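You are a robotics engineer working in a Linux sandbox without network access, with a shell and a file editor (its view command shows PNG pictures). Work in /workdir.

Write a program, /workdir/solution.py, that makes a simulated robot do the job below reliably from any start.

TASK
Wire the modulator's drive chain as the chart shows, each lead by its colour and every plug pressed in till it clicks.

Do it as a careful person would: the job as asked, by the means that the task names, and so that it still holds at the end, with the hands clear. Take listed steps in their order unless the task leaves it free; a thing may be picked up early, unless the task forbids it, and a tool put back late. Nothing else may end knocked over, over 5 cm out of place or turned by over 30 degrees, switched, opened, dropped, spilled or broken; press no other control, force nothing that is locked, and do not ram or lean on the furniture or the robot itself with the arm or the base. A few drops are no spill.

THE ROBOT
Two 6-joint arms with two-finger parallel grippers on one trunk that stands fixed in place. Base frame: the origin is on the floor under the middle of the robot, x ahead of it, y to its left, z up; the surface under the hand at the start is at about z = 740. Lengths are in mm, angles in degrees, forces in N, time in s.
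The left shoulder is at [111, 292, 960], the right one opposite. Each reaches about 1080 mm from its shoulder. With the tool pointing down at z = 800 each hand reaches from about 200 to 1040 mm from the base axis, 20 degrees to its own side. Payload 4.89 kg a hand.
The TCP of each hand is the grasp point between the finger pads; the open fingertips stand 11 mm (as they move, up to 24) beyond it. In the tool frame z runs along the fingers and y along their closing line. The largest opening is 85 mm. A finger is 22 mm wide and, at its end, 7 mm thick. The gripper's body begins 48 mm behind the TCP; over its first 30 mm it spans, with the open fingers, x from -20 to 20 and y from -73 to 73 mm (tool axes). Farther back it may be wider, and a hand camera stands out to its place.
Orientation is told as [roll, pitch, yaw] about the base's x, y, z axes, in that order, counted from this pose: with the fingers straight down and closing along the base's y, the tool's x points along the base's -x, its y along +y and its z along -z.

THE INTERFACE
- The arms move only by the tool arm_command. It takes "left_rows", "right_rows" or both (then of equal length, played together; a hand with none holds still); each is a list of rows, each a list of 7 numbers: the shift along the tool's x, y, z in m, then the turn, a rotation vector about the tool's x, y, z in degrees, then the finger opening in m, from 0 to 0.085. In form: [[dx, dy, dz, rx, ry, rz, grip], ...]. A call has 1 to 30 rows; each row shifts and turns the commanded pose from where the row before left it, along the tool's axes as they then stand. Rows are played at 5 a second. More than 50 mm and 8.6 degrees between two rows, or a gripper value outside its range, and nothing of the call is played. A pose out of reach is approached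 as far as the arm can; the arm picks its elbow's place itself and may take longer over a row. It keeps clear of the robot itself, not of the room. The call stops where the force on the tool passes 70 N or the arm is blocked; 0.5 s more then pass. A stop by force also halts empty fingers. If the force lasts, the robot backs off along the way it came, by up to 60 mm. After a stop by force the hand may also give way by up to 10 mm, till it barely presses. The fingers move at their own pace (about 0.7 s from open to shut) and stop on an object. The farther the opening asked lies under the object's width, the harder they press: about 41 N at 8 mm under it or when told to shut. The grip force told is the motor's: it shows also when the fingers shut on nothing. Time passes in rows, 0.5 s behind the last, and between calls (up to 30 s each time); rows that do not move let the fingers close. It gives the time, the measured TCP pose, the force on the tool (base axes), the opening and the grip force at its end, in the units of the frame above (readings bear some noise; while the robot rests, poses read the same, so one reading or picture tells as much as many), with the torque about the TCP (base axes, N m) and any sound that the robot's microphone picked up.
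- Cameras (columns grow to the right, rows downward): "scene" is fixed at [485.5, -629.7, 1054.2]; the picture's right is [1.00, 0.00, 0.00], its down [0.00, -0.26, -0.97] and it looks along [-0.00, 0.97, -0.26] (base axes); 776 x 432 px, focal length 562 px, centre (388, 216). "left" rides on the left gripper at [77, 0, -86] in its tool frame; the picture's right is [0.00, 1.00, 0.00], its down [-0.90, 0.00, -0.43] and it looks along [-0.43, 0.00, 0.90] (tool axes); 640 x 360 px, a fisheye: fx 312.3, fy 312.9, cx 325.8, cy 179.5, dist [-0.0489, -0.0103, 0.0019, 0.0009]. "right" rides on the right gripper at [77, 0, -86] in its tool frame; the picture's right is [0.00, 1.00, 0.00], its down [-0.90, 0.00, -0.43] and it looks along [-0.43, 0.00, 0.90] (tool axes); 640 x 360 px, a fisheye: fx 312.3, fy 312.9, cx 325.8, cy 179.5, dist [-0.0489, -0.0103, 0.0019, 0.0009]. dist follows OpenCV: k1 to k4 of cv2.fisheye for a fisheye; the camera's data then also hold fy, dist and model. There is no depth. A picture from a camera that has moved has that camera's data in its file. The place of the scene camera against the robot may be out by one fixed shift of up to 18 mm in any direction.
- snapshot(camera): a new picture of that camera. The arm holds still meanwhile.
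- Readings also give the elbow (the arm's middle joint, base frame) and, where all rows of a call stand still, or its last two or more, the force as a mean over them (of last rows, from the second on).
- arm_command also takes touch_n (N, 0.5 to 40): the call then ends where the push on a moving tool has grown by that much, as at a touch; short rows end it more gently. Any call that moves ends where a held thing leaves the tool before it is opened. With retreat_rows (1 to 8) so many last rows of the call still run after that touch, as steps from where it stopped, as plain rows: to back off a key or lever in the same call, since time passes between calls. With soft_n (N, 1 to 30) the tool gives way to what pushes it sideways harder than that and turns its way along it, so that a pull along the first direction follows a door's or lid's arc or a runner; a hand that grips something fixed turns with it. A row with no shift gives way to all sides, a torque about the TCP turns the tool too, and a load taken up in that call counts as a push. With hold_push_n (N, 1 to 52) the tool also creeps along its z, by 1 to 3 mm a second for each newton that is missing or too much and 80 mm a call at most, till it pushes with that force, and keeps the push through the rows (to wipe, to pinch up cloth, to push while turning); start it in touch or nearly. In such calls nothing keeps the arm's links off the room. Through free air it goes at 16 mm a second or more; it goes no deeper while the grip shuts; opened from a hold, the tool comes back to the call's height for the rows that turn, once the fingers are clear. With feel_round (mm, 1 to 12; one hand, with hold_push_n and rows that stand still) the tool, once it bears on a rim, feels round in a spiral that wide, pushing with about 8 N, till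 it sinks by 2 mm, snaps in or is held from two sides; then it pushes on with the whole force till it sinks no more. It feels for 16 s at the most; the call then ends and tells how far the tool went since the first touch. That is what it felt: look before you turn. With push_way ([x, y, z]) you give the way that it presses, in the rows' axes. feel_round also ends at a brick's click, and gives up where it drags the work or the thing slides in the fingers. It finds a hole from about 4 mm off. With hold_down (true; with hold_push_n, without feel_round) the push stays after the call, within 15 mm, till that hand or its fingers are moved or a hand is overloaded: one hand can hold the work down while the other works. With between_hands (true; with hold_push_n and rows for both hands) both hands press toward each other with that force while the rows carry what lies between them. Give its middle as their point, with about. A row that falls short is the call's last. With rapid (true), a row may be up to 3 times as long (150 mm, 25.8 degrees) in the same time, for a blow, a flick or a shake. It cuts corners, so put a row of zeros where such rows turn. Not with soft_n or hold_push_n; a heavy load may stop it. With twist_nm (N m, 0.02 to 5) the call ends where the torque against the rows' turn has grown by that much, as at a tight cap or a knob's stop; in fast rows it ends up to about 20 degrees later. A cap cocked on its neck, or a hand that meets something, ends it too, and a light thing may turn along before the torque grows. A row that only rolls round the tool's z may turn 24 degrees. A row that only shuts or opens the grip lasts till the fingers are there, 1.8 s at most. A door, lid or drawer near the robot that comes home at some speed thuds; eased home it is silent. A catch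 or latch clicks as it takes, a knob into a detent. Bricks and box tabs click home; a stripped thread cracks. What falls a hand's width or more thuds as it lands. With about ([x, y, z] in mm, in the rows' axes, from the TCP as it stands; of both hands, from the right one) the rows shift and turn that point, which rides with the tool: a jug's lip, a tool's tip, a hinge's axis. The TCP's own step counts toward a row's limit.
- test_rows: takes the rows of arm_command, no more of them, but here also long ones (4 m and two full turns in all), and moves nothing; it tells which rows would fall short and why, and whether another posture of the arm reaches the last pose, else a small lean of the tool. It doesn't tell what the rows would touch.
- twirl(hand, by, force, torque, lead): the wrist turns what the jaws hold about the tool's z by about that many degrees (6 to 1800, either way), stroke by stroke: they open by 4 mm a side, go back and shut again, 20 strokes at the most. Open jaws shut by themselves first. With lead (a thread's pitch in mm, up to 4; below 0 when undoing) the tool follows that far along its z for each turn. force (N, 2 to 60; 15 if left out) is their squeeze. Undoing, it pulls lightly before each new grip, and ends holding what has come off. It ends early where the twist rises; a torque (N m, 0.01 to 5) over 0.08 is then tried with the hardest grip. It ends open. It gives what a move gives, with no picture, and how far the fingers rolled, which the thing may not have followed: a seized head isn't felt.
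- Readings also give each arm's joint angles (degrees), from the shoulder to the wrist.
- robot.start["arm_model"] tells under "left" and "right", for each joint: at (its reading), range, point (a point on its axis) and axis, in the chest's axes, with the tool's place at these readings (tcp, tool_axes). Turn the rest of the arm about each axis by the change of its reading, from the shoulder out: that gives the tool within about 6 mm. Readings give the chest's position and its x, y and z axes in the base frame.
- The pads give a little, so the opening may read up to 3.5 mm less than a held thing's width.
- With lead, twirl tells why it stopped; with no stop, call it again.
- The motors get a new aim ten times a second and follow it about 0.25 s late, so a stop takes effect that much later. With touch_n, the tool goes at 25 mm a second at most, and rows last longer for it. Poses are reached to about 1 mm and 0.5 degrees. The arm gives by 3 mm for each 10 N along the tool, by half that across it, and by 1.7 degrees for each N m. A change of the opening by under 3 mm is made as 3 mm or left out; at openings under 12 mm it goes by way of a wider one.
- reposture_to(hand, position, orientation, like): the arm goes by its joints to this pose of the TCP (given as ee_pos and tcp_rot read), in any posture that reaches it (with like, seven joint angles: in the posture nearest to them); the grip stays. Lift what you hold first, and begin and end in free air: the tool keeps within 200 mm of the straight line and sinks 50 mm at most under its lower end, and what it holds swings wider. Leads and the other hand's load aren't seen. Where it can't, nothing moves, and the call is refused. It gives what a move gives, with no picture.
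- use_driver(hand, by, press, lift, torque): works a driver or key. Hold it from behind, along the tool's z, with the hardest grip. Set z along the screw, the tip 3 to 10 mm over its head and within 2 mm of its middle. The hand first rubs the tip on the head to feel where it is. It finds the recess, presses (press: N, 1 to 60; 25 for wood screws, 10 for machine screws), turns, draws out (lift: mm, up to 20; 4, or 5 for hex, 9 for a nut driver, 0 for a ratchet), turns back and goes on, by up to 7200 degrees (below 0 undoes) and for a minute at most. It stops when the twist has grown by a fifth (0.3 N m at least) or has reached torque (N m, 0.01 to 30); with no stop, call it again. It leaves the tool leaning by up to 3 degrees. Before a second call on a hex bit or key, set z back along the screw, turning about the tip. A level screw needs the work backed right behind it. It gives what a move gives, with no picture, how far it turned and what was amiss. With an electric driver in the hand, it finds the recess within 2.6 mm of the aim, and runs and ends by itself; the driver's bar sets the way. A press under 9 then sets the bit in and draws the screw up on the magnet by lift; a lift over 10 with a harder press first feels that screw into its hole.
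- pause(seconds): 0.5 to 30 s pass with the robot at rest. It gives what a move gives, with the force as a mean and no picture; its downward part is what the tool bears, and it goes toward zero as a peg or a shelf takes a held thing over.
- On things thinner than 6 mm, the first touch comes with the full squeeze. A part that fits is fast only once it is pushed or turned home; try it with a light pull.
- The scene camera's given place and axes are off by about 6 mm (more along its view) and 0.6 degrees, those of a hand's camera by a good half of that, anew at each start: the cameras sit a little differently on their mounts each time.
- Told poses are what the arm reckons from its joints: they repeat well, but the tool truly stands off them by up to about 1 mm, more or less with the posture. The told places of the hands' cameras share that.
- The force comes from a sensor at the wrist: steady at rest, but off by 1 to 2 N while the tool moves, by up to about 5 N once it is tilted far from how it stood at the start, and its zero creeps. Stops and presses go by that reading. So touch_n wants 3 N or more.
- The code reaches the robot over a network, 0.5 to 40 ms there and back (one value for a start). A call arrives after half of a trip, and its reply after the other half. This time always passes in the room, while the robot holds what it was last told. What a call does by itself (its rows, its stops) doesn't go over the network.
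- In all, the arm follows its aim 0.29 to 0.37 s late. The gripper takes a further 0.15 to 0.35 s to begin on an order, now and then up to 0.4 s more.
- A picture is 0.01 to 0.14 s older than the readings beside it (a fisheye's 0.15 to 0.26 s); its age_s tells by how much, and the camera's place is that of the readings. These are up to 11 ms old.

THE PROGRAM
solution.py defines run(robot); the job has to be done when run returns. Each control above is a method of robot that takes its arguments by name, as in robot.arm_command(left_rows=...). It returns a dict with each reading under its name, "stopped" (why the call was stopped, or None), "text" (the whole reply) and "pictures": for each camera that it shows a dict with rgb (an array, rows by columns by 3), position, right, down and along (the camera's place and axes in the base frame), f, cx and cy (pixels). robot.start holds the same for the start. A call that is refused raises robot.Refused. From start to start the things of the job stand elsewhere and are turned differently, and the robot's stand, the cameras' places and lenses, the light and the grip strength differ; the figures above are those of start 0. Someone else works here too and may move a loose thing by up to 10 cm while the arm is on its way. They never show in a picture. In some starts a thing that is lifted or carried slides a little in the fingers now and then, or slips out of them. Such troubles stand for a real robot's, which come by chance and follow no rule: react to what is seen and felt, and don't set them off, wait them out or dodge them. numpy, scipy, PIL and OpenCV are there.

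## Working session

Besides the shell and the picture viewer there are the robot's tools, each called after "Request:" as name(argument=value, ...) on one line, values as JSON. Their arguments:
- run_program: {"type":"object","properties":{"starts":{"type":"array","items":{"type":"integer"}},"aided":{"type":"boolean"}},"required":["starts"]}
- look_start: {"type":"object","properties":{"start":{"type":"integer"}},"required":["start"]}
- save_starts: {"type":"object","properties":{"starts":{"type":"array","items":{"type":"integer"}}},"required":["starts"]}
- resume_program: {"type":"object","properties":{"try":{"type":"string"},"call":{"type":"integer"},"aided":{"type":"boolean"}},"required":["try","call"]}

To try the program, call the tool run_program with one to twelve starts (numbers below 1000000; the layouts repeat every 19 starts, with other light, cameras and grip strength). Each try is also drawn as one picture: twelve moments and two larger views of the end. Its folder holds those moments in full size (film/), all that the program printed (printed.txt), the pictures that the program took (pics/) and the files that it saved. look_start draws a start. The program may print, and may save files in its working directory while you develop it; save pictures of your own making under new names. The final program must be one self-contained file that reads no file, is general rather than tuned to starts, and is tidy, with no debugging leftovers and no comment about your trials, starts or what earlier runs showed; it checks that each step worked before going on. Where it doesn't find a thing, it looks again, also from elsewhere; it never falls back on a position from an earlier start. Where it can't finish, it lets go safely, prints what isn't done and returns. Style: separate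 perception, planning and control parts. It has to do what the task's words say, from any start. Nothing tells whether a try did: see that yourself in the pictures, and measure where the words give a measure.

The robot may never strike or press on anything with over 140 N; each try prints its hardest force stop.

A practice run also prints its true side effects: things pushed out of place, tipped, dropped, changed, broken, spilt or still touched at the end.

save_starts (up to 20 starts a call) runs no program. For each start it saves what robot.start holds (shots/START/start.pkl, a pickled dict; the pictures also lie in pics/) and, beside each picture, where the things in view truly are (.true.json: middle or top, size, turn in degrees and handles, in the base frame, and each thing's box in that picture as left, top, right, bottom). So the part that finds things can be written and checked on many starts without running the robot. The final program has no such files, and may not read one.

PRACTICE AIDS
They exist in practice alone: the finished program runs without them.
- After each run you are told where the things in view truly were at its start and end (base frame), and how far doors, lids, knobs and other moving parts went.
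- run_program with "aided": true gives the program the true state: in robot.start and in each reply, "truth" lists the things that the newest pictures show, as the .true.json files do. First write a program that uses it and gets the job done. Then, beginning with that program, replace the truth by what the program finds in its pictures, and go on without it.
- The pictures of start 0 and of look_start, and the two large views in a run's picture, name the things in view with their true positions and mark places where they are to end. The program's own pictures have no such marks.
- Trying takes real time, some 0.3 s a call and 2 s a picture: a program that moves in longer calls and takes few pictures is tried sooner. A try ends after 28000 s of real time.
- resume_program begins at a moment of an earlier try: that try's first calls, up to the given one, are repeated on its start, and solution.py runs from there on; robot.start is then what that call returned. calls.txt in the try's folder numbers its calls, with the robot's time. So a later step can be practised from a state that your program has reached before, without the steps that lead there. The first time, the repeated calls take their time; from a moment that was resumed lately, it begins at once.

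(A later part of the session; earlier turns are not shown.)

```bash
cd /workdir && cat src/70_job.py
```

```text
# ----------------------------------------------------------------------------------------------
# Control: handling a plug
# ----------------------------------------------------------------------------------------------

class Handler:
    """Takes, carries, sets down and plugs in; a step that doesn't work raises Setback."""

    def __init__(self, hand, scout):
        self.hand, self.scout, self.bench = hand, scout, scout.bench
        self.grasp = self.colour = None

    def shut_on(self, colour, grasp):
        hand = self.hand
        hand.grip(0.0, loaded=True)
        note("grip", hand.width)
        if not grasp.thickness - 3 < hand.width < grasp.thickness + 2:
            hand.grip(grasp.opening, loaded=True)
            raise Setback("the fingers didn't shut on it")
        self.grasp, self.colour = grasp, colour

    def take(self, colour, grasp):
        hand, bench = self.hand, self.bench
        pose = bench.arm.untwisted(grasp.pose)
        shutting = (pad_end(grasp.thickness) - pad_end(grasp.opening)) * np.cos(np.radians(pose.pitch))
        on_ground = grasp.point[2] - bench.ground(grasp.point) < 1
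        self.scout.travel(pose.moved(60 * UP), grasp.opening)
        hand.shift(pose.place - hand.pose.place + 60 * UP)
        blocked = hand.feel(-44 * UP, 4, 5.0) or hand.feel((-20.0 - shutting if on_ground else -16.0) * UP, 4)
        height = hand.pose.point(grasp.edge)[2] + shutting - grasp.point[2]
        note("touch", blocked, height, "pitch", pose.pitch, "yaw", pose.yaw, "cost", grasp.cost, grasp.thickness)
        if height - (0.0 if on_ground else shutting) > 2.9:
            raise Setback("something lies under a finger")
        if blocked:
            hand.shift((0.6 + shutting) * UP)
        self.shut_on(colour, grasp)

    def held_plug(self):
        """The plug's pose in the tool frame, as the camera sees it between the fingers."""
        guess = self.grasp.lying_plug(self.hand.pose)
        plug = fit_held_plug(self.scout.look(), self.colour, guess)
        further = (plug.middle - guess.middle) @ guess.way
        note("held", further, plug.score)
        if plug.score < 0.14 or not -5 < further < 4:
            raise Setback("the plug doesn't sit well in the fingers")
        return plug.seen_from(self.hand.pose)

    def carry(self, poses, guarded=True):
        """Moves with something in the fingers; guarded, it goes slowly and stops if the cord pulls."""
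        hand = self.hand
        poses = [self.bench.arm.untwisted(pose) for pose in poses]
        tilt = max(abs(pose.pitch - hand.aim.pitch) for pose in poses)
        hand.go(poses, rest=1, step=20.0, **({"touch_n": 5.0 + tilt / 15.0} if guarded else {}))
        if hand.width < self.grasp.thickness - 3:
            raise Setback("it slipped out of the fingers")

    def set_down(self, goal):
        hand, bench = self.hand, self.bench
        line = np.linspace(hand.aim.place, goal.pose.place, 12)
        height = 150.0 if bench.off_rail(line)[0].min() < 25 else 85.0
        self.carry(bench.route(hand.aim, goal.pose.moved(35 * UP), goal.thickness, height))
        hand.feel(-22 * UP, 4, 4.0) or hand.feel(-16 * UP, 3.5)
        hand.shift(1.0 * UP)
        self.let_go()

    def let_go(self):
        hand = self.hand
        hand.grip(min(max(hand.width + 9.0, 16.0), WIDE_OPEN), loaded=True)
        self.grasp = None
        hand.feel(60 * UP, 12, 5.0)

    def bring_first(self, held, other):
        """Lifts the whole lead, lets its other plug down on a free spot and brings the held one over a jack."""
        hand, bench = self.hand, self.bench
        name, spot = plan_landing(bench, self.scout.top, self.colour)
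        jack, way, side = bench.jacks[name], unit((bench.jacks[name] - spot) * [1, 1, 0]), bench.side(name)
        angles = plugging_angles(bench, name, self.grasp.plugging_pitch, held.at(0), -18 * side)
        note("landing", name, bench.local(spot)[:2], angles)

        def upright(place, turn=0.0):
            return bench.eased(Pose(place, 0, bench.yaw - side * turn), 14, 8)

        self.carry([hand.aim.moved(70 * UP)])
        over = np.r_[other[:2], bench.table_z]
        self.carry(bench.route(hand.aim, upright(over + 200 * UP), 14, 130.0), guarded=False)
        self.carry([upright(over + 410 * UP)])
        self.carry([upright(spot + 410 * UP, 85)], guarded=False)
        hand.grip(0.0)
        self.scout.look()  # dev
        self.carry([upright(spot + 345 * UP + 15 * way, 85), upright(spot + 290 * UP + 110 * way, 85),
                    upright(spot + 235 * UP + 190 * way, 60), Pose.putting(held.at(0), jack + 90 * UP - 30 * way, *angles)],
                   guarded=False)
        return name

    def bring_second(self, held):
        hand, bench = self.hand, self.bench
        name, = bench.open_jacks(self.colour)
        angles = plugging_angles(bench, name, self.grasp.plugging_pitch, held.at(0))
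        self.carry([hand.aim.moved(70 * UP)])
        along, back, _ = bench.local(hand.aim.point(held.middle))
        start = bench.eased(Pose.putting(held.middle, bench.point(along, min(back, -100), 110), *angles), 14, 5)
        self.carry(bench.route(hand.aim, start, 14, 110.0), guarded=False)
        self.carry([bench.eased(Pose.putting(held.at(0), place, *angles), 14, 3) for place in loop_path(bench, name)])
        return name

    def set_in(self, held, name, sweep):
        """Sweeps cords off the jack with the pin, feels for the hole and pushes the pin part way in."""
        hand = self.hand
        jack, angles, clicks = self.bench.jacks[name], hand.aim.angles, hand.clicks
        forward, sideways = heading(hand.aim.yaw), heading(hand.aim.yaw + 90)
        push = -UP + 0.12 * forward

        def at(ahead, aside, height):
            return Pose.putting(held.at(0), jack + ahead * forward + aside * sideways + height * UP, *angles)

        def tip_height():
            return hand.pose.point(held.at(0))[2] - jack[2]

        top = np.inf
        for ahead, aside in ((-15, 0), (-9, 9), (-9, -9)):
            self.carry([at(ahead, aside, 14)])
            if hand.feel(-20 * UP, 4, 1.2):
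                top = min(top, tip_height())
            if top < 2.2:
                break
        note("top", top)
        if abs(top) > 6:
            raise Setback("the plug has slid in the fingers")
        sag = hand.aim.place - hand.pose.place
        ring = [(ahead, aside)] + [(-sweep * x, 8 * y) for x, y, _ in map(heading, range(0, 391, 30))]
        hand.follow([at(*offset, top + 1.3).moved(sag) for offset in ring], step=5.0, touch_n=4.5)
        self.scout.look()  # dev
        for offset in search_pattern():
            goal = at(*offset, top + 2.0)
            self.carry([goal.moved(hand.aim.place - hand.pose.place)], guarded=False)
            hand.shift(goal.place - hand.pose.place, rest=2)
            above, rest, force = hand.aim, hand.force, np.zeros(3)
            for step in [4.0] + 11 * [1.5]:
                give = np.clip(0.25 * force * [1, 1, 0], -1.0, 1.0)
                hand.shift(step * push + give, step=1.5, rest=2, loaded=True)
                depth, force = top - tip_height(), hand.force - rest
                note("   push", depth, force)
                if hand.clicks > clicks or depth > SEATED_DEPTH + 1 or force[2] > np.interp(depth, [0.5, 3.5], [7.5, 17.0]):
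                    break
            note(" probe", offset, "depth", depth, "force", force)
            if hand.clicks > clicks or depth > 2.6:
                hand.shift(-0.3 * max(force[2] - 2, 0.0) * push, rest=1, loaded=True)
                return min(depth, SEATED_DEPTH - 1)
            hand.follow([above], step=3.0, loaded=True)
        raise Setback("the pin didn't find the hole")

    def press_home(self, name, depth):
        """Turns the opened fingers upright round the standing plug and presses on its back till it clicks.

        They rock it meanwhile, since a pin that leans in its hole jams.
        """
        hand, bench = self.hand, self.bench
        jack, clicks = bench.jacks[name], hand.clicks
        goal = Pose.putting([0, 0, PAD_END], jack + (PLUG_LENGTH - depth - 1.0) * UP,
                            *pressing_angles(bench, name, hand.aim.yaw))
        hand.go([goal.moved(3 * UP)], step=5.0, rest=1)
        hand.shift(goal.place - hand.pose.place, rest=1)
        centred, rest = hand.aim, hand.force[2]
        hand.grip(5.0, loaded=True)
        for stroke in range(24):
            height, force = hand.pose.point([0, 0, PAD_END])[2] - jack[2], hand.force[2] - rest
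            note("   stroke", height, hand.force, hand.width)
            if hand.clicks > clicks or force > 50 or height < 22:
                break
            sway = 2.6 * (force > 4) * (-1) ** stroke * heading(goal.yaw + 25 * (stroke // 2 % 3 - 1))
            hand.follow([centred.moved(sway - 1.6 * (stroke + 1) * UP)], step=1.3, rest=2, loaded=True)
        note("press", hand.clicks > clicks, "last", height, hand.force[2] - rest, hand.width)
        hand.follow([centred], step=4.0, loaded=True)

    def seat(self, held, name, sweep=15.0):
        hand, clicks = self.hand, self.hand.clicks
        depth = self.set_in(held, name, sweep)
        hand.grip(24.0, loaded=True)
        self.grasp = None
        self.bench.plugged.add(name)
        if hand.clicks == clicks:
            self.press_home(name, depth)
        else: depth = None  # dev
        if hand.clicks > clicks:
            self.bench.clicked.add(name)
        note("RESULT", self.colour[0] + ("1" if self.bench.open_jacks(self.colour) else "2"), ("ok" if depth is None else "P") if hand.clicks > clicks else "NOCLICK")
        self.let_go()

    def plug_in(self, colour, grasp, other):
        self.take(colour, grasp)
        held = self.held_plug()
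        self.seat(held, self.bring_first(held, other) if self.bench.anchor(colour) is None else self.bring_second(held))

    def draw_out(self, colour, name, depth):
        """Takes a plug that stands in a jack and pulls; gives its pose in the tool frame, or None if it holds fast."""
        hand, bench = self.hand, self.bench
        grasp = Grasp(bench.jacks[name], 45.0, bench.yaw, 24.0, 2 * PLUG_RADIUS)
        held = grasp.lying_plug(grasp.pose).seen_from(grasp.pose)
        pose = Pose.putting(held.at(0), bench.jacks[name] - depth * UP,
                            *plugging_angles(bench, name, -45.0, held.at(0), -18 * bench.side(name)))
        self.scout.travel(pose.moved(-45 * pose.axes[:, 2]), grasp.opening)
        self.scout.look()  # dev
        if hand.feel(pose.place - hand.pose.place, 6, 3.0):
            raise Setback("the fingers can't get round the standing plug")
        self.shut_on(colour, grasp)
        rest, hardest = hand.force[2], 0.0
        for _ in range(8):
            hand.shift(4 * UP, step=2.0, rest=2, loaded=True)
            hardest = max(hardest, rest - hand.force[2])
        hand.shift(15 * UP, step=5.0, rest=2, loaded=True)
        note("drawn", hand.width, "pull", hardest)
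        if hand.width > grasp.thickness - 3:
            bench.plugged.discard(name)
            bench.clicked.discard(name)
            return held
        self.let_go()
        if hardest < 10:
            raise Setback("the fingers slipped off the standing plug")
        return None

    def seat_again(self, colour, name):
        """Draws out a plug that didn't click, trails its cord aside and seats it anew."""
        hand, bench = self.hand, self.bench
        held = self.draw_out(colour, name, SEATED_DEPTH - 3.5)
        if held is None:
            bench.clicked.add(name)
            return
        self.carry([hand.aim.moved(35 * UP), hand.aim.moved(55 * UP + 40 * (bench.side(name) * bench.along + bench.back))])
        self.seat(held, name, 25.0)

    def begin_anew(self, colour, name):
        """Draws a lead's first plug out again, so as to lift the lead and lay its other end afresh."""
        held = self.draw_out(colour, name, SEATED_DEPTH)
        if held is None:
            raise Setback("the plug doesn't come out")
        note("RESULT", colour[0], "anew")
        self.seat(held, self.bring_first(held, self.bench.point(JACKS[name], -30)))

    def shift_lead(self, colour, grasp, others):
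        goal = parking_grasp(self.bench, self.scout.top, colour, grasp, others)
        if goal is None:
            raise Setback("there is no free spot for the plug")
        note("shift to", self.bench.local(goal.point)[:2], goal.pose.yaw)
        self.take(colour, grasp)
        self.scout.look()  # dev
        self.set_down(goal)
        note("RESULT", colour[0], "shifted")

    def free_hand(self):
        """Lays down whatever is still held, on a free spot if it can, and lifts the hand clear."""
        hand = self.hand
        if self.grasp is not None and hand.width > self.grasp.thickness - 3:
            goal = parking_grasp(self.bench, self.scout.top, self.colour, self.grasp, [])
            try:
                if goal is not None:
                    return self.set_down(goal)
            except Setback:
                pass
            if hand.width > self.grasp.thickness - 3:
                hand.feel((self.bench.ground(hand.pose.place) - hand.pose.point(self.grasp.edge)[2]) * UP, 4, 3.0)
        return self.let_go()


# ----------------------------------------------------------------------------------------------
# The job
# ----------------------------------------------------------------------------------------------

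class Job:
    """Works through the chart, and decides what to try next where a step didn't work."""

    ROUNDS = 19

    def __init__(self, robot):
        self.hand, self.idle_hand = Hand(robot, "left"), Hand(robot, "right")
        self.scout = Scout(self.hand, Arm(robot.start))
        self.bench = self.handler = None
        self.tries, self.rounds = dict.fromkeys(CHART, 0), dict.fromkeys(CHART, 0)
        self.random = np.random.default_rng(0).random

    def next_lead(self):
        """The chart's first unfinished lead; one that keeps failing waits for the others."""
        unfinished = [colour for colour in CHART if not self.bench.clicked >= set(CHART[colour])]
        return min(unfinished, key=lambda colour: self.rounds[colour] // 9, default=None)

    def grasp_for(self, site):
        """A grasp on a plug or None, and whether it will do for plugging in or only for shifting."""
        tries = self.tries[site.colour]
        grasp = plugging_grasp(self.bench, site, 8.0 + 5 * tries) if tries % 3 != 2 else None
        if grasp is not None:
            return grasp, True
        return shifting_grasp(self.bench, site, lambda: 8 * tries * self.random()), False

    def handiest(self, colour):
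        def trouble(plug):
            grasp, direct = self.grasp_for(self.scout.site(colour, plug))
            return (300.0 if grasp is None else grasp.cost + 40 * (not direct)) + 15 * self.tries[colour] * self.random()

        plugs = self.scout.plugs[colour]
        return min(plugs, key=trouble) if len(plugs) > 1 else plugs[0]

    def work_on(self, colour):
        """One step with a lead; False if that only moved a plug to where it can be taken."""
        scout, handler, bench = self.scout, self.handler, self.bench
        taken = [name for name in CHART[colour] if name in bench.plugged]
        if not bench.clicked >= set(taken):
            handler.seat_again(colour, next(name for name in taken if name not in bench.clicked))
            return True
        scout.survey()
        if not scout.plugs[colour]:
            scout.survey(again=True)
        if taken and (not scout.plugs[colour] or self.tries[colour] % 5 == 4):
            handler.begin_anew(colour, taken[0])
            return True
        if not scout.plugs[colour]:
            raise Setback("no plug of this lead is to be seen")
        rough = self.handiest(colour)
        others = [plug for plug in scout.plugs[colour] if plug is not rough]
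        grasp, direct = self.grasp_for(scout.inspect(colour, rough))
        if grasp is None:
            raise Setback("the fingers can't get at the plug")
        if direct:
            handler.plug_in(colour, grasp, (others[0] if others else rough).at(60))
        else:
            handler.shift_lead(colour, grasp, others)
        return direct

    def wire(self):
        for _ in range(self.ROUNDS):
            colour, progress = self.next_lead(), False
            try:
                progress = self.work_on(colour)
            except Setback as setback:
                note("RESULT", colour[0], "SETBACK:", str(setback)[:70])
                self.handler.free_hand()
            self.tries[colour] = 0 if progress else self.tries[colour] + 1
            self.rounds[colour] += 1
            if self.next_lead() is None:
                empty = self.scout.empty_jacks()
                note("RESULT", "empty", sorted(empty))
                self.bench.plugged -= empty
                self.bench.clicked -= empty
                if not empty:
                    return

    def run(self):
        try:
            self.idle_hand.follow([Pose([380, -560, 1080], 0, 0)])
            self.scout.find_rail()
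            self.bench, self.handler = self.scout.bench, Handler(self.hand, self.scout)
            self.wire()
            self.scout.travel(self.bench.viewpoint(self.bench.point(250, -125), 370.0, 0), WIDE_OPEN)
            self.scout.look()  # dev
        except Setback as setback:
            print("Stopped:", setback)
            self.hand.grip(WIDE_OPEN / 2, loaded=True)
            self.hand.feel(80 * UP, 12, 5.0)
        undone = [name for name in JACKS if self.bench is None or name not in self.bench.clicked]
        print("Not plugged in: " + ", ".join(undone) if undone else "All five leads are plugged in.")


def run(robot):
    Job(robot).run()
```

```bash
cd /workdir && cat src/20_rail.py src/30_plugs.py; cat dev/build.sh dev/dbg.py dev/lg.sh dev/show.py
```

```text
# ----------------------------------------------------------------------------------------------
# Perception: the rail and its jacks
# ----------------------------------------------------------------------------------------------

def jack_score(rgb, step):
    """How much each pixel of a top view looks like a dark hole inside a gold ring."""
    smooth = cv2.GaussianBlur(rgb, (0, 0), 0.8 / step)
    red, blue = smooth[..., 0], smooth[..., 2]
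    gold = (red - blue) / (red + blue + 20.0)
    brighter, golden = [], []
    for angle in np.arange(0, 360, 30):
        dx, dy = heading(angle)[:2] * 5.2 / step
        shift = np.array([[1, 0, dx], [0, 1, dy]], np.float32)
        ring = cv2.warpAffine(np.dstack([red, gold]), shift, red.shape[::-1])
        brighter.append((ring[..., 0] - red) / (ring[..., 0] + 30.0))
        golden.append(ring[..., 1])
    contrast = np.sort(brighter, axis=0)[1]
    return np.maximum(contrast, 0) * np.clip(np.median(golden, axis=0) / 0.3, 0, 1)


def find_jack_row(views):
    """The rough places of all jacks, from the row of gold rings that matches their spacing."""
    grid = level_grid((350, 950), (-300, 750), TABLE_Z + MODULE_HEIGHT, 1.0)
    score = np.max([jack_score(view.sample(view.rgb, grid), 1.0) * view.shows(grid) for view in views], axis=0)
    rows, cols = peaks(score.astype(np.float32), 0.12, 6)
    spots = grid[rows[:40], cols[:40]]
    best, best_count = None, 0.0
    for a in spots:
        for b in spots:
            span = np.linalg.norm(b - a)
            if span < 100 or b[1] > a[1]:
                continue
            gaps = JACK_PLACES[None, :] - JACK_PLACES[:, None]
            for i, j in zip(*np.nonzero(np.abs(gaps / span - 1.0) < 0.04)):
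                jacks = a + np.outer((JACK_PLACES - JACK_PLACES[i]) / gaps[i, j], b - a)
                miss = np.linalg.norm(jacks[:, None] - spots[None], axis=-1).min(axis=1)
                count = np.sum(np.clip(1.0 - (miss / 4.0) ** 2, 0, 1))
                if count > best_count:
                    best, best_count = jacks, count
    return best if best_count >= 5.0 else None


def sight_jack(view, jack, reach):
    """The pixel of the jack's middle if it shows plainly within reach of where it is expected."""
    ray = jack - view.eye
    if not view.shows(jack, 14) or -ray[2] < 0.3 * np.linalg.norm(ray):
        return None
    step, half = 0.4, reach + 10.0
    grid = level_grid((jack[0] - half, jack[0] + half), (jack[1] - half, jack[1] + half), jack[2], step)
    patch = view.sample(view.rgb, grid)
    score = jack_score(patch, step) * (np.linalg.norm(grid - jack, axis=-1) < reach)
    if score.max() < 0.25:
        return None
    middle = grid[np.unravel_index(np.argmax(score), score.shape)]
    red = patch[..., 0]
    for _ in range(4):
        off = np.linalg.norm(grid - middle, axis=-1)
        ring, hole = np.median(red[np.abs(off - 5.2) < 0.8]), red[off < 1.5].mean()
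        dark = np.clip((ring - red) / max(ring - hole, 1.0) - 0.25, 0, 0.5) * (off < 4.8)
        if dark.sum() < 1.0:
            return None
        middle = np.tensordot(dark, grid, 2) / dark.sum()
    return view.project(middle)


def calibrate(pictures, rough_jacks):
    """The camera mount's error and the jacks' places that together explain all pictures, or None."""
    def jacks_of(rail):
        return rail[:3] + np.outer(JACK_PLACES, heading(rail[3]))

    def misfit(values):
        views, jacks = [View(picture, values[:7]) for picture in pictures], jacks_of(values[7:])
        errors = [(views[k].project(jacks[j]) - pixel) / 0.4 for k, j, pixel in sightings]
        return np.concatenate(errors + [values[:7] / [4, 4, 5, 0.4, 0.4, 0.4, 0.3]])

    row = rough_jacks[-1] - rough_jacks[0]
    first = rough_jacks.mean(axis=0) - unit(row) * JACK_PLACES.mean()
    values = np.r_[np.zeros(7), first, bearing(row)]
    for reach in (12.0, 6.0, 3.0):
        sightings = []
        for k, picture in enumerate(pictures):
            view = View(picture, values[:7])
            for j, jack in enumerate(jacks_of(values[7:])):
                pixel = sight_jack(view, jack, reach) if np.linalg.norm(jack - view.eye) < 330 else None
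                if pixel is not None:
                    sightings.append((k, j, pixel))
        if len(sightings) < 14:
            return None
        fit = least_squares(misfit, values, loss="soft_l1")
        values = fit.x
    if np.median(np.abs(fit.fun[:-7])) > 1.2:
        return None
    return values[:7], jacks_of(values[7:]) - RING_HEIGHT * UP


# ----------------------------------------------------------------------------------------------
# Perception: plugs and cords
# ----------------------------------------------------------------------------------------------

def tints(rgb):
    """Log ratios of red and of blue to green, which shading hardly changes."""
    logs = np.log(rgb + 8.0)
    return np.stack([logs[..., 0] - logs[..., 1], logs[..., 2] - logs[..., 1]], -1)


def colour_maps(rgb, table_tint):
    """For each lead colour, for gold and for the bare table: how much each pixel looks like it."""
    rgb = cv2.GaussianBlur(rgb, (0, 0), 0.6)
    reddish, bluish = np.moveaxis(tints(rgb) - table_tint, -1, 0)
    lit = ramp(rgb.max(axis=-1), 22.0, 40.0)
    blue = np.log(rgb[..., 2] + 8.0)
    bare = (np.abs(reddish) < 0.1) & (bluish > -0.2) & (bluish < 0.07) & (lit > 0.99)
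    level = np.median(blue[bare] if bare.any() else blue)
    bare &= blue > level - 0.7
    for _ in range(2):
        weight = cv2.GaussianBlur(bare.astype(np.float32), (0, 0), 18) + 1e-4
        ground = (cv2.GaussianBlur(blue * bare, (0, 0), 18) + 1e-4 * level) / weight
        bare &= np.abs(blue - ground + 0.05) < 0.2
    neutral = ramp(reddish, -0.3, -0.2) * ramp(reddish, 0.1, 0.03) * ramp(bluish, -0.04, 0.04) * ramp(bluish, 0.45, 0.35)
    maps = {
        "red": ramp(reddish, 0.25, 0.7) * ramp(bluish, -0.45, -0.15) * lit,
        "yellow": ramp(bluish, -0.15, -0.5) * ramp(reddish, -0.2, -0.05) * ramp(reddish, 0.4, 0.25) * lit,
        "green": ramp(reddish, -0.12, -0.45) * ramp(bluish, 0.05, -0.1) * lit,
        "blue": ramp(bluish, 0.28, 0.55) * ramp(reddish, -0.08, -0.2) * lit,
        "white": ramp(blue - ground, 0.04, 0.2) * neutral,
        "gold": ramp(bluish, -0.12, -0.4) * ramp(reddish, -0.05, 0.08) * ramp(reddish, 0.75, 0.55) * lit,
        "faint gold": ramp(bluish, -0.04, -0.17) * ramp(reddish, -0.05, 0.02) * ramp(reddish, 0.9, 0.7) * lit,
        "orange": ramp(bluish, -0.12, -0.4) * ramp(reddish, 0.14, 0.24) * ramp(reddish, 0.75, 0.55) * lit,
        "table": ramp(np.abs(reddish), 0.16, 0.1) * ramp(np.abs(bluish + 0.04), 0.22, 0.14) * ramp(blue - ground, -0.8, -0.6),
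    }
    maps["table"] = maps["table"] * (1.0 - maps["white"])
    return {name: values.astype(np.float32) for name, values in maps.items()}


class Plug:
    """A plug's pose: its middle and the way that its pin points."""

    def __init__(self, middle, way, score=0.0):
        self.middle, self.way, self.score = np.asarray(middle, float), unit(way), float(score)

    def at(self, behind_tip):
        return self.middle + self.way * (PLUG_LENGTH / 2 - behind_tip)

    def seen_from(self, pose):
        """The same plug in the tool frame of a hand at this pose."""
        return Plug((self.middle - pose.place) @ pose.axes, self.way @ pose.axes)


def plug_templates(angle):
    """Weights on the body's colour and on gold for a plug seen from above, at 1 mm a pixel."""
    x, y = np.mgrid[-28:29, -28:29].astype(np.float32)
    way = heading(angle)
    s, t = PLUG_LENGTH / 2 - (x * way[0] + y * way[1]), np.abs(y * way[0] - x * way[1])
    radius = np.interp(s, [TAPER_FROM, PLUG_LENGTH], [PLUG_RADIUS, END_RADIUS])
    body = (s > COLLAR_TO + 1) & (s < PLUG_LENGTH - 1) & (t < radius - 1.5)
    beside = (s > COLLAR_FROM) & (s < PLUG_LENGTH + 4) & (t > radius + 1.5) & (t < 12)
    ahead = (s > 1) & (s < COLLAR_FROM - 1.5) & (t < 8)
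    cord = (s > PLUG_LENGTH + 1) & (s < PLUG_LENGTH + 6) & (t < 1.6)
    collar = (s > COLLAR_FROM + 0.5) & (s < COLLAR_TO - 0.5) & (t < PLUG_RADIUS - 1)

    def mean(mask):
        return mask.astype(np.float32) / mask.sum()

    return 0.6 * mean(body) + 0.15 * mean(cord) - 0.5 * mean(beside) - 0.25 * mean(ahead), \
        0.3 * mean(collar) - 0.15 * mean(ahead)


def spot_plugs(view, colour, x_range, y_range, z):
    """Rough poses of the plugs of one colour that lie about level at height z, best first."""
    grid = level_grid(x_range, y_range, z, 1.0)
    seen = view.shows(grid).astype(np.float32)
    body, gold = view.sample(view.maps[colour], grid) * seen, view.sample(view.maps["faint gold"], grid) * seen
    angles = np.arange(0, 360, 15)
    scores = np.array([cv2.filter2D(body, -1, on_body) + cv2.filter2D(gold, -1, on_gold)
                       for on_body, on_gold in map(plug_templates, angles)])
    best = scores.max(axis=0)
    return distinct([Plug(grid[r, c], heading(angles[scores[:, r, c].argmax()]), best[r, c])
                     for r, c in zip(*peaks(best, 0.55, 5))])[:5]


def distinct(plugs):
    """The plugs, best first, without those that overlap a better one."""
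    kept = []
    for plug in sorted(plugs, key=lambda p: -p.score):
        body = np.array([plug.at(s) for s in (12, 20, 28, 36)])[:, None, :2]
        if all(np.linalg.norm(body - np.array([other.at(s) for s in range(6, 42, 3)])[:, :2], axis=-1).min() > 9
               for other in kept):
            kept.append(plug)
    return kept


def plug_match(view, colour, middles, ways):
    """How well the edges of a plug at each of these poses lie on the view's colour edges (0 to 1)."""
    sight = unit(view.eye - middles)
    side = unit(np.cross(ways, sight))
    face = np.cross(side, ways)
    ahead = np.sign(np.sum(sight * ways, -1))[:, None]
    whole = view.maps.setdefault(colour + " plug", np.maximum(view.maps[colour], view.maps["gold"]))

    def value(image, s, t, height):
        s, t, height = (np.broadcast_to(v, (len(middles), np.shape(s + t)[-1]))[..., None] for v in (s, t, height))
        points = middles[:, None] + (PLUG_LENGTH / 2 - s) * ways[:, None] + t * side[:, None] + height * face[:, None]
        return view.sample(image, points)

    def edge(image, s, t, height, ds, dt):
        steps = [value(image, s - k * ds, t - k * dt, height) - value(image, s + k * ds, t + k * dt, height)
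                 for k in (0.6, 1.5)]
        return np.mean(steps, axis=(0, 2))

    s = np.tile(np.arange(COLLAR_FROM + 1.5, PLUG_LENGTH, 2.0), 2)
    sign = np.repeat([-1.0, 1.0], len(s) // 2)
    sides = edge(whole, s, sign * np.interp(s, [TAPER_FROM, PLUG_LENGTH], [PLUG_RADIUS, END_RADIUS]), 0.0, 0.0, sign)
    t = np.array([-5.5, -4.5, -3.5, -2.5, 2.5, 3.5, 4.5, 5.5])
    arc = np.sqrt(PLUG_RADIUS ** 2 - t ** 2)
    front = edge(whole, np.full(8, COLLAR_FROM), t, -ahead * arc, -1.0, 0.0)
    seam = edge(view.maps["orange" if colour == "yellow" else "gold"], np.full(8, COLLAR_TO), t, arc, 1.0, 0.0)
    if colour != "yellow":
        seam = (seam + edge(view.maps[colour], np.full(8, COLLAR_TO), t, arc, -1.0, 0.0)) / 2
    return 0.6 * sides + 0.2 * front + 0.2 * seam


def fit_plug(views, colour, guess, free_height):
    """The pose near the guess that best matches the views; one view fits a level plug at the guess's height."""
    def poses(values):
        yaw, rise = np.radians(values[:, 3]), np.radians(values[:, 4])
        return values[:, :3], np.stack([np.cos(yaw) * np.cos(rise), np.sin(yaw) * np.cos(rise), np.sin(rise)], -1)

    best = np.array([*guess.middle, bearing(guess.way), elevation(guess.way)])
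    spread = np.array([2.5, 2.5, 3.0 * free_height, 7.0, 9.0 * free_height])
    random = np.random.default_rng(0)
    for _ in range(9):
        trials = best + spread * random.standard_normal((250, 5))
        trials[0] = best
        scores = np.mean([plug_match(view, colour, *poses(trials)) for view in views], axis=0)
        top = np.argsort(-scores)[:8]
        best, spread = trials[top].mean(axis=0), spread * 0.7
    middle, way = poses(best[None])
    return Plug(middle[0], way[0], scores[top[0]])


def fit_held_plug(view, colour, guess):
    """The plug between the fingers, which may sit farther in or out than guessed."""
    middles = guess.middle + np.outer(np.arange(-14.0, 14.1, 0.5), guess.way)
    scores = plug_match(view, colour, middles, np.tile(guess.way, (len(middles), 1)))
    return Plug(middles[scores.argmax()], guess.way, scores.max())


def finger_mask(view, pose, opening):
    """1 where the view is free of the hand's own fingers and inside the lens' circle."""
    height, width = view.picture["rgb"].shape[:2]
    mask = np.zeros((height, width), np.uint8)
    cv2.circle(mask, (width // 2, height // 2), int(0.48 * width), 1, -1)
    for box in hand_boxes(opening)[:8]:
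        pixels = view.project(pose.point(box_points(box + [[-1.5] * 3, [1.5] * 3], 12.0)))
        cv2.fillConvexPoly(mask, cv2.convexHull(np.round(pixels).astype(np.int32)), 0)
    return mask.astype(np.float32)


class TopView:
    """Colour maps of a level patch, each point taken from the view that sees it most squarely."""

    def __init__(self, views, x_range, y_range, z, step):
        self.grid, self.step = level_grid(x_range, y_range, z, step), step
        steep = np.array([unit(view.eye - self.grid)[..., 2] * (view.sample(view.maps["open"], self.grid) > 0.99)
                          for view in views])
        choice, self.seen = steep.argmax(axis=0), steep.max(axis=0) > 0.3
        self.maps = {}
        for name in (*CHART, "table"):
            layers = np.array([view.sample(view.maps[name], self.grid) for view in views])
            self.maps[name] = np.take_along_axis(layers, choice[None], 0)[0] * self.seen

    def cells(self, points):
        index = np.round((np.asarray(points)[..., :2] - self.grid[0, 0, :2]) / self.step).astype(int)
        index = np.clip(index, 0, np.array(self.grid.shape[:2]) - 1)
        return index[..., 0], index[..., 1]

    def footprint(self, plugs, margin):
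        mask = np.zeros(self.grid.shape[:2], np.uint8)
        for plug in plugs:
            ends = [tuple(int(v) for v in self.cells(plug.at(s))[::-1]) for s in (5, PLUG_LENGTH - 5)]
            cv2.line(mask, *ends, 1, int(2 * (PLUG_RADIUS + margin) / self.step))
        return mask > 0

    def distance_to(self, mask):
        return cv2.distanceTransform((~mask).astype(np.uint8), cv2.DIST_L2, 5) * self.step

    def bulky(self, plugs):
        """Where something stands that is wider than any plug or cord."""
        other = ((self.maps["table"] < 0.5) & self.seen & ~self.footprint(plugs, 5.0)).astype(np.uint8)
        size = int(15 / self.step) | 1
        return cv2.morphologyEx(other, cv2.MORPH_OPEN, np.ones((size, size), np.uint8)) > 0

    def trace_cord(self, colour, plug, length):
        """Points every 5 mm along the cord behind a plug, each with the cord's way toward the plug."""
        point, way, trace = plug.at(PLUG_LENGTH), unit(plug.way * [1, 1, 0]), []
        while len(trace) < length / 5.0:
            turns = np.arange(-40.0, 41.0, 4.0)
            ways = np.array([heading(bearing(way) + turn) for turn in turns])
            ahead = point - ways[:, None] * np.arange(3.0, 10.0)[:, None]
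            support = np.mean([self.maps[colour][self.cells(ahead + aside * np.cross(UP, ways)[:, None])]
                               for aside in (-1, 0, 1)], axis=(0, 2)) - np.abs(turns) / 400
            if support.max() < 0.25:
                break
            way = ways[support.argmax()]
            point = point - 5.0 * way
            trace.append((point, way))
        return trace
#!/bin/bash
# usage: build.sh [extra files]
cd /workdir; cat src/*.py "$@" > solution.py; cat src/*.py > dev/sol.py; python3 -m py_compile solution.py


import sys as _sys, traceback as _tb, pickle as _pk
_log=open('log.txt','w',buffering=1); _state={'t':0,'calls':0,'pic':0,'truth':None}
def _f(v):
    if isinstance(v,np.ndarray) and v.ndim==0: v=float(v)
    if isinstance(v,(float,np.floating)): return '%.2f'%v if abs(v)<2 else '%.1f'%v
    if isinstance(v,(np.ndarray,list,tuple)): return '['+' '.join(_f(x) for x in v)+']'
    if isinstance(v,dict): return '{'+', '.join(f'{k}:{_f(x)}' for k,x in v.items())+'}'
    return str(v)
def note(*a):
    print('t%.0f c%d p%d'%(_state['t'],_state['calls'],_state['pic']),*[_f(x) for x in a],file=_log)
class _Spy:
    def __init__(s,r): s.r=r; s.start=r.start; s.Refused=r.Refused
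    def __getattr__(s,n):
        def call(**k):
            r=getattr(s.r,n)(**k); _state['calls']+=1; _state['t']=r.get('t',_state['t'])
            if n=='snapshot':
                _state['pic']+=1
                _shots.append({'n':_state['pic'],'call':_state['calls'],'truth':r.get('truth'),'last':_state.get('last'),'cam':k['camera']})
            if n=='arm_command':
                _state['last']={a:b for a,b in r.items() if a.startswith('left_')}
                odd=[(a,b) for a,b in r.items() if not a.startswith(('left_','right_','chest','left joints','right joints','hardest','stops so')) and a not in('text','truth','pictures','t','stopped')]
                odd=[a+' '+str(b) for a,b in odd if not a.startswith('stopped') and a!='heard']
                if odd or (r['stopped'] and 'as was asked' not in r['stopped']) or r.get('heard') not in (None,'snap'): note('   !',str(r['stopped'])[:130],odd,r.get('heard'))
                if any('leant' in o for o in odd): note('RESULT','LEANT')
            return r
        return call
_shots=[]
_run=run
def run(robot):
    import builtins
    _p=builtins.print
    try: _run(_Spy(robot))
    except Exception:
        _log.write(_tb.format_exc()); _p(_tb.format_exc()[-350:])
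    _pk.dump(_shots,open('shots.pkl','wb'))
    _p(' '.join(l.split('RESULT')[1].strip()+';' for l in open('log.txt') if 'RESULT' in l))
#!/bin/bash
# lg.sh RUN tfrom tto
grep -vE 'probe|top |survey|  push|stroke|held thing left' /workdir/runs/$1/log.txt | awk -v a=$2 -v b=$3 '{t=substr($1,2)+0} t>=a && t<=b' | cut -c1-125
import sys,glob,cv2,numpy as np
run=sys.argv[1]; cols=int(sys.argv[2]); sc=float(sys.argv[3])
fs=sorted([f for f in glob.glob(f'/workdir/runs/{run}/pics/*.png') if not f.split('/')[-1].startswith('000_')],key=lambda f:int(f.split('/')[-1].split('_')[0]))
ims=[]
for a in sys.argv[4:]:
    if ':' in a:
        r,a=a.split(':'); g=sorted([f for f in glob.glob(f'/workdir/runs/{r}/pics/*.png') if not f.split('/')[-1].startswith('000_')],key=lambda f:int(f.split('/')[-1].split('_')[0]))
    else: g=fs; r=''
    n=int(a); im=cv2.imread(g[n-1 if n>0 else n]); im=cv2.resize(im,(int(640*sc),int(360*sc)),interpolation=cv2.INTER_AREA if sc<1 else cv2.INTER_CUBIC)
    cv2.putText(im,r+' '+a,(5,18),0,0.6,(255,0,255),2); ims.append(im)
while len(ims)%cols: ims.append(np.zeros_like(ims[0]))
cv2.imwrite('/workdir/tmp/a.png',np.vstack([np.hstack(ims[i:i+cols]) for i in range(0,len(ims),cols)]))
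```

```bash
cd /workdir && python3 dev/show.py 014_start13 2 1.2 38 39 014_start14:38 014_start14:39 014_start17:101 014_start17:102; grep -n -B32 -A3 NOCLICK runs/014_start13/log.txt | cut -c1-110 | head -60
```

```text
62-t385 c165 p37 top 0.55
63-t394 c170 p38    push 0.97 [-0.26 0.39 2.6]
64-t396 c171 p38    push 1.47 [-0.83 1.09 5.1]
65-t397 c172 p38    push 2.2 [0.25 0.29 6.9]
66-t399 c173 p38    push 2.8 [-1.10 -1.19 9.1]
67-t400 c174 p38    push 3.4 [-0.23 0.33 10.4]
68-t402 c175 p38    push 3.6 [-0.36 1.06 13.1]
69-t403 c176 p38    push 4.0 [-1.48 -0.33 15.2]
70-t404 c177 p38    push 4.2 [-1.53 -0.47 17.2]
71-t404 c177 p38  probe [0.00 0.00] depth 4.2 force [-1.53 -0.47 17.2]
72-t413 c182 p38    ! stopped in row 3 (left hand): the held thing left the tool; the commanded pose is now th
73-t413 c182 p38    stroke 35.9 [0.48 0.15 1.28] 4.0
74-t414 c183 p38    stroke 34.9 [1.22 0.62 2.4] 5.7
75-t416 c184 p38    stroke 35.3 [0.54 0.24 6.9] 2.3
76-t418 c185 p38    stroke 35.1 [-2.2 0.43 9.7] 2.3
77-t420 c186 p38    stroke 34.9 [1.48 -0.68 12.9] 2.3
78-t422 c187 p38    stroke 34.6 [-2.9 -0.78 16.1] 2.3
79-t424 c188 p38    stroke 34.4 [1.38 0.42 17.0] 2.3
80-t426 c189 p38    stroke 34.1 [-3.6 1.63 22.1] 2.3
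81-t428 c190 p38    stroke 34.0 [1.82 -0.51 22.7] 2.7
82-t430 c191 p38    stroke 33.4 [-4.8 0.21 26.5] 2.3
83-t432 c192 p38    stroke 33.4 [1.80 0.27 28.9] 2.3
84-t434 c193 p38    stroke 33.1 [-5.6 -0.42 32.5] 2.7
85-t436 c194 p38    stroke 33.1 [1.55 1.31 33.0] 2.3
86-t438 c195 p38    stroke 32.7 [-9.2 2.3 39.9] 2.7
87-t440 c196 p38    stroke 32.7 [0.23 -2.0 39.3] 2.7
88-t442 c197 p38    stroke 32.6 [-12.4 1.37 46.4] 2.7
89-t444 c198 p38    stroke 32.6 [-0.05 0.47 45.6] 2.7
90-t446 c199 p38    stroke 32.8 [-11.7 0.22 50.0] 2.7
91-t448 c200 p38    stroke 32.7 [-3.3 4.6 52.6] 2.7
92-t448 c200 p38 press False last 32.7 52.5 2.7
93-t451 c201 p38    ! stopped in row 8 (left hand): the held thing left the tool; the commanded pose is now th
94:t451 c201 p38 RESULT y2 NOCLICK
95-t465 c207 p39 grip 14.1
96-t478 c216 p39 drawn 14.1 pull 11.8
97-t492 c219 p39 top -0.82
```

View /workdir/tmp/a.png

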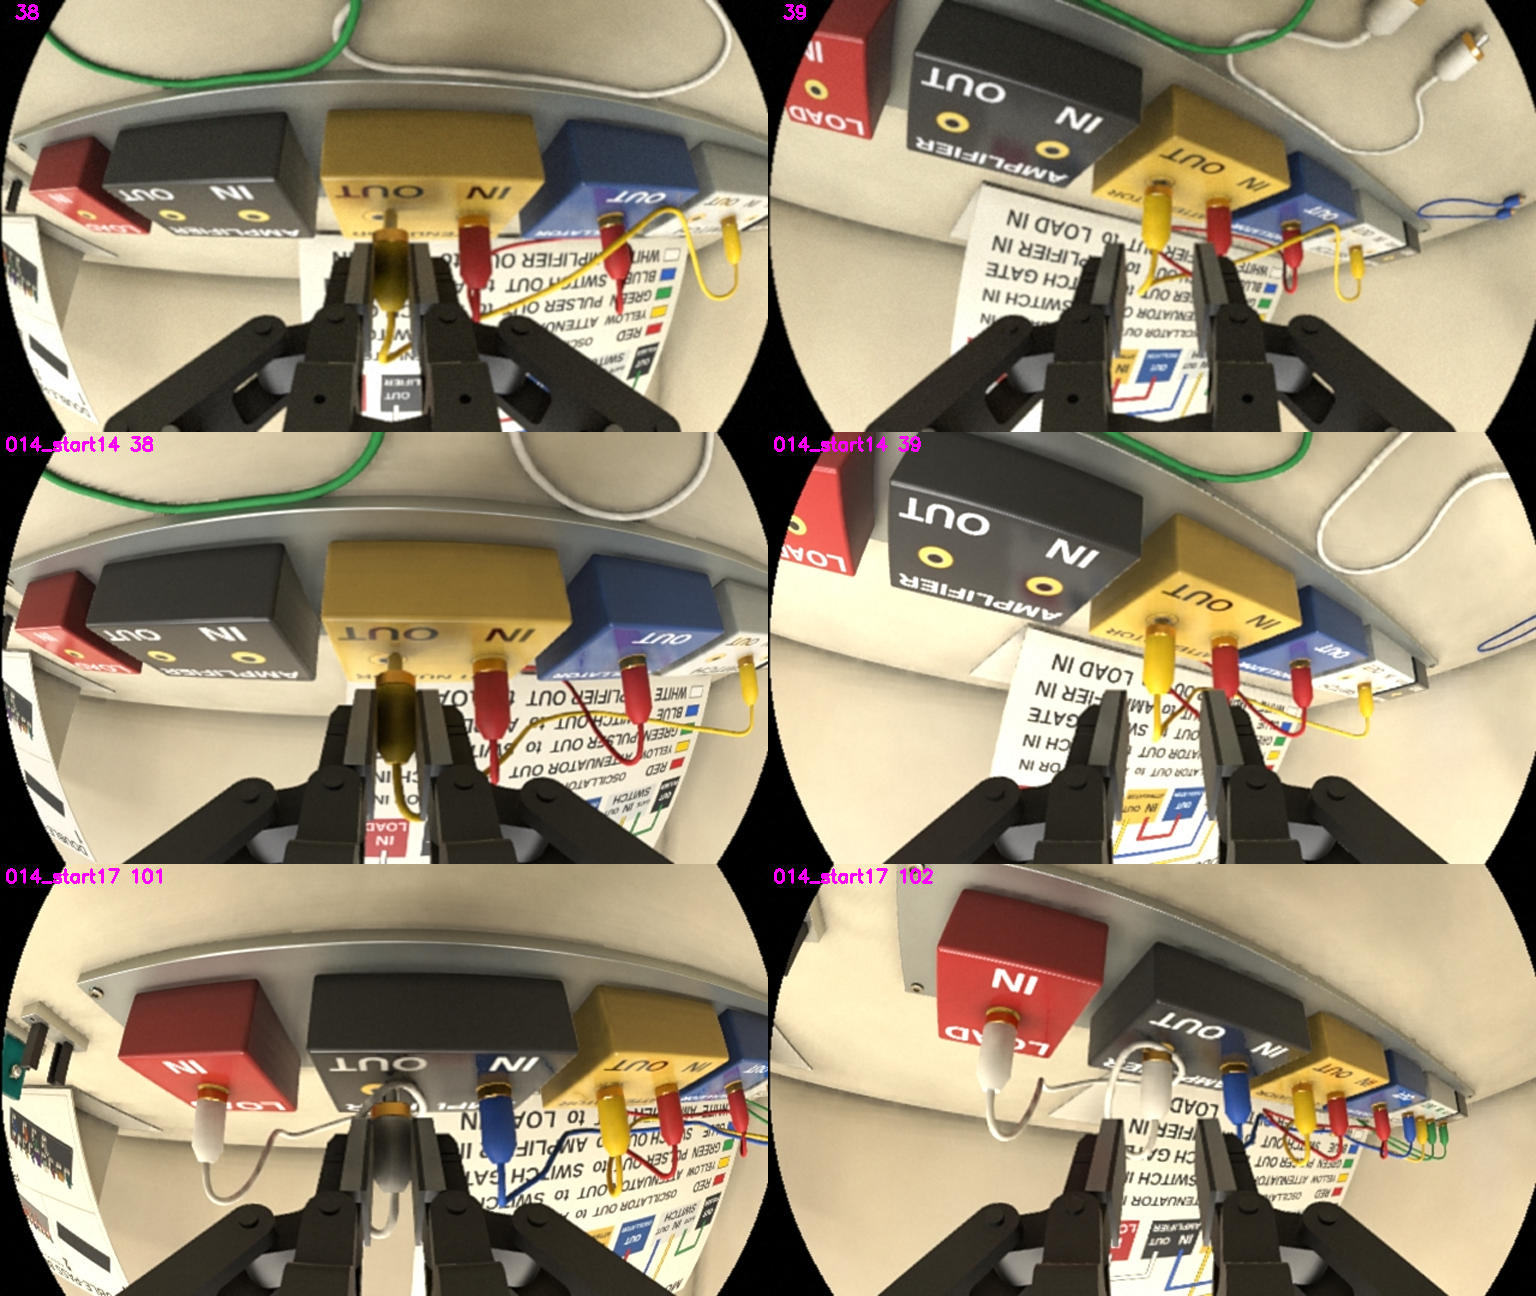

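```bash
cd /workdir && sed -n 97,125p runs/014_start13/log.txt | cut -c1-110; echo; grep -n -B32 -A28 NOCLICK runs/014_start14/log.txt | cut -c1-110 | head -70
```

```text
t492 c219 p39 top -0.82
t504 c225 p40    push 0.87 [-0.51 0.60 3.3]
t505 c226 p40    push 1.70 [-0.43 0.94 5.7]
t507 c227 p40    push 2.0 [-1.67 -0.58 6.7]
t508 c228 p40    push 2.7 [-1.95 -0.30 8.6]
t510 c229 p40    push 3.0 [0.89 0.56 10.6]
t511 c230 p40    push 3.6 [-2.2 0.48 12.3]
t512 c231 p40    push 4.1 [-0.28 -0.51 14.8]
t514 c232 p40    push 4.3 [-0.32 -0.42 17.1]
t514 c232 p40  probe [0.00 0.00] depth 4.3 force [-0.32 -0.42 17.1]
t522 c237 p40    stroke 35.1 [0.80 -0.70 0.63] 5.2
t524 c238 p40    stroke 34.8 [0.16 -0.42 4.1] 5.2
t525 c239 p40    stroke 34.6 [-0.04 -0.22 6.3] 5.2
t528 c240 p40    stroke 34.8 [-0.59 -0.34 10.1] 1.70
t530 c241 p40    stroke 34.6 [0.81 0.80 12.2] 1.70
t532 c242 p40    stroke 34.1 [-1.80 -2.2 15.7] 1.70
t534 c243 p40    stroke 33.9 [0.55 1.72 18.7] 1.70
t536 c244 p40    stroke 33.6 [-4.2 -0.14 22.0] 1.70
t538 c245 p40    stroke 30.4 [0.77 0.21 18.1] 1.70
t538 c245 p40 press True last 30.4 17.5 1.70
t540 c246 p40    ! stopped in row 4 (left hand): the held thing left the tool; the commanded pose is now the m
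t540 c246 p40 RESULT y2 P
t552 c254 p43 survey {g:[[441 -182 -9] [399 -181 0]], b:[[-51 -187 -13] [-103 -174 -13]], w:[[271 -157 13] [32
t562 c258 p45 inspect green [441.4 -181.8 7.9] -10.7 rise 0.64 0.80
t571 c262 p45 touch True 1.25 pitch 45.0 yaw -10.7 cost 0.00 14.0
t574 c264 p45 grip 14.1
t574 c265 p46 held 0.50 0.70
t574 c265 p46 landing pulser out [151.1 -180.0] [-45.0 11.9]
t608 c274 p47 top 0.17

71-t398 c175 p37 top -1.05
72-t407 c180 p38    push 0.17 [-0.50 -0.47 3.4]
73-t409 c181 p38    push 0.13 [-3.1 0.94 7.3]
74-t410 c182 p38    push 0.16 [-1.16 0.03 9.0]
75-t410 c182 p38  probe [0.00 0.00] depth 0.16 force [-1.16 0.03 9.0]
76-t415 c186 p38    push 0.63 [-2.7 1.20 3.4]
77-t417 c187 p38    push 1.63 [-1.59 0.41 5.1]
78-t418 c188 p38    push 1.96 [-1.75 0.49 7.0]
79-t420 c189 p38    push 2.2 [-1.73 0.47 8.1]
80-t421 c190 p38    push 2.6 [-1.76 0.62 10.5]
81-t423 c191 p38    push 2.8 [0.41 -0.51 15.1]
82-t423 c191 p38  probe [-2.5 0.00] depth 2.8 force [0.41 -0.51 15.1]
83-t431 c196 p38    stroke 37.3 [-0.10 -0.38 2.4] 2.0
84-t433 c197 p38    stroke 37.1 [0.05 -0.17 6.3] 2.0
85-t434 c198 p38    stroke 37.0 [0.59 0.01 8.3] 2.0
86-t436 c199 p38    stroke 35.8 [-1.55 0.10 10.3] 2.0
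87-t438 c200 p38    stroke 35.4 [0.53 -0.34 12.8] 2.0
88-t441 c201 p38    stroke 34.9 [-2.3 0.11 15.0] 2.0
89-t443 c202 p38    stroke 34.8 [0.54 0.55 17.3] 2.0
90-t444 c203 p38    stroke 34.3 [-3.7 1.34 19.3] 2.0
91-t447 c204 p38    stroke 34.2 [0.02 -1.08 22.9] 2.0
92-t449 c205 p38    stroke 33.7 [-5.4 0.09 25.6] 2.0
93-t451 c206 p38    stroke 33.8 [0.69 0.80 27.5] 2.0
94-t453 c207 p38    stroke 33.4 [-5.5 -1.22 30.5] 2.0
95-t455 c208 p38    stroke 33.4 [1.44 0.97 33.7] 2.0
96-t457 c209 p38    stroke 33.1 [-7.8 2.3 37.0] 2.0
97-t459 c210 p38    stroke 33.3 [0.95 -1.76 37.7] 2.0
98-t461 c211 p38    stroke 33.2 [-12.0 1.53 44.1] 2.0
99-t463 c212 p38    stroke 33.2 [-1.16 0.43 44.4] 2.0
100-t465 c213 p38    stroke 33.2 [-12.0 -0.97 50.4] 2.0
101-t465 c213 p38 press False last 33.2 50.0 2.0
102-t468 c214 p38    ! stopped in row 7 (left hand): the held thing left the tool; the commanded pose is now t
103:t468 c214 p38 RESULT y2 NOCLICK
104-t481 c220 p39 grip 14.0
105-t495 c229 p39 drawn 14.0 pull 4.1
106-t508 c232 p39 top -1.00
107-t520 c238 p40    push 1.17 [0.62 1.03 3.2]
108-t522 c239 p40    push 1.23 [-0.21 0.67 5.6]
109-t523 c240 p40    push 1.80 [-0.40 1.32 8.1]
110-t525 c241 p40    push 2.3 [-1.88 -0.41 10.7]
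111-t526 c242 p40    push 2.6 [-0.23 -1.05 12.0]
112-t528 c243 p40    push 3.5 [-1.70 -0.48 12.8]
113-t529 c244 p40    push 3.7 [0.53 0.49 15.8]
114-t531 c245 p40    push 4.0 [-0.68 -0.94 17.8]
115-t531 c245 p40  probe [0.00 0.00] depth 4.0 force [-0.68 -0.94 17.8]
116-t539 c250 p40    stroke 35.2 [-0.79 -0.52 0.11] 5.2
117-t541 c251 p40    stroke 34.8 [-1.31 -0.28 4.0] 5.2
118-t542 c252 p40    stroke 34.9 [0.06 0.08 6.4] 4.8
119-t545 c253 p40    stroke 34.7 [-1.19 -1.16 10.0] 2.0
120-t547 c254 p40    stroke 34.6 [0.48 0.73 12.9] 2.0
121-t549 c255 p40    stroke 34.4 [-1.92 -1.28 15.2] 2.0
122-t551 c256 p40    stroke 34.2 [0.53 0.34 17.2] 2.0
123-t553 c257 p40    stroke 33.8 [-4.3 -0.61 21.3] 2.0
124-t555 c258 p40    stroke 33.7 [0.56 0.37 23.6] 2.0
125-t557 c259 p40    stroke 30.5 [-6.8 -1.73 22.9] 2.0
126-t557 c259 p40 press True last 30.5 23.0 2.0
127-t559 c260 p40    ! stopped in row 4 (left hand): the held thing left the tool; the commanded pose is now t
128-t559 c260 p40 RESULT y2 P
129-t572 c268 p43 survey {g:[[391 -166 -19] [442 -184 -19]], b:[[11 -266 20] [-39 -285 19]], w:[[260 -198 -24]
130-t582 c272 p45 inspect green [390.9 -165.6 7.6] -19.9 rise 0.54 0.83
131-t591 c276 p45 touch True 0.71 pitch 45.0 yaw -19.9 cost 0.00 14.0
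```

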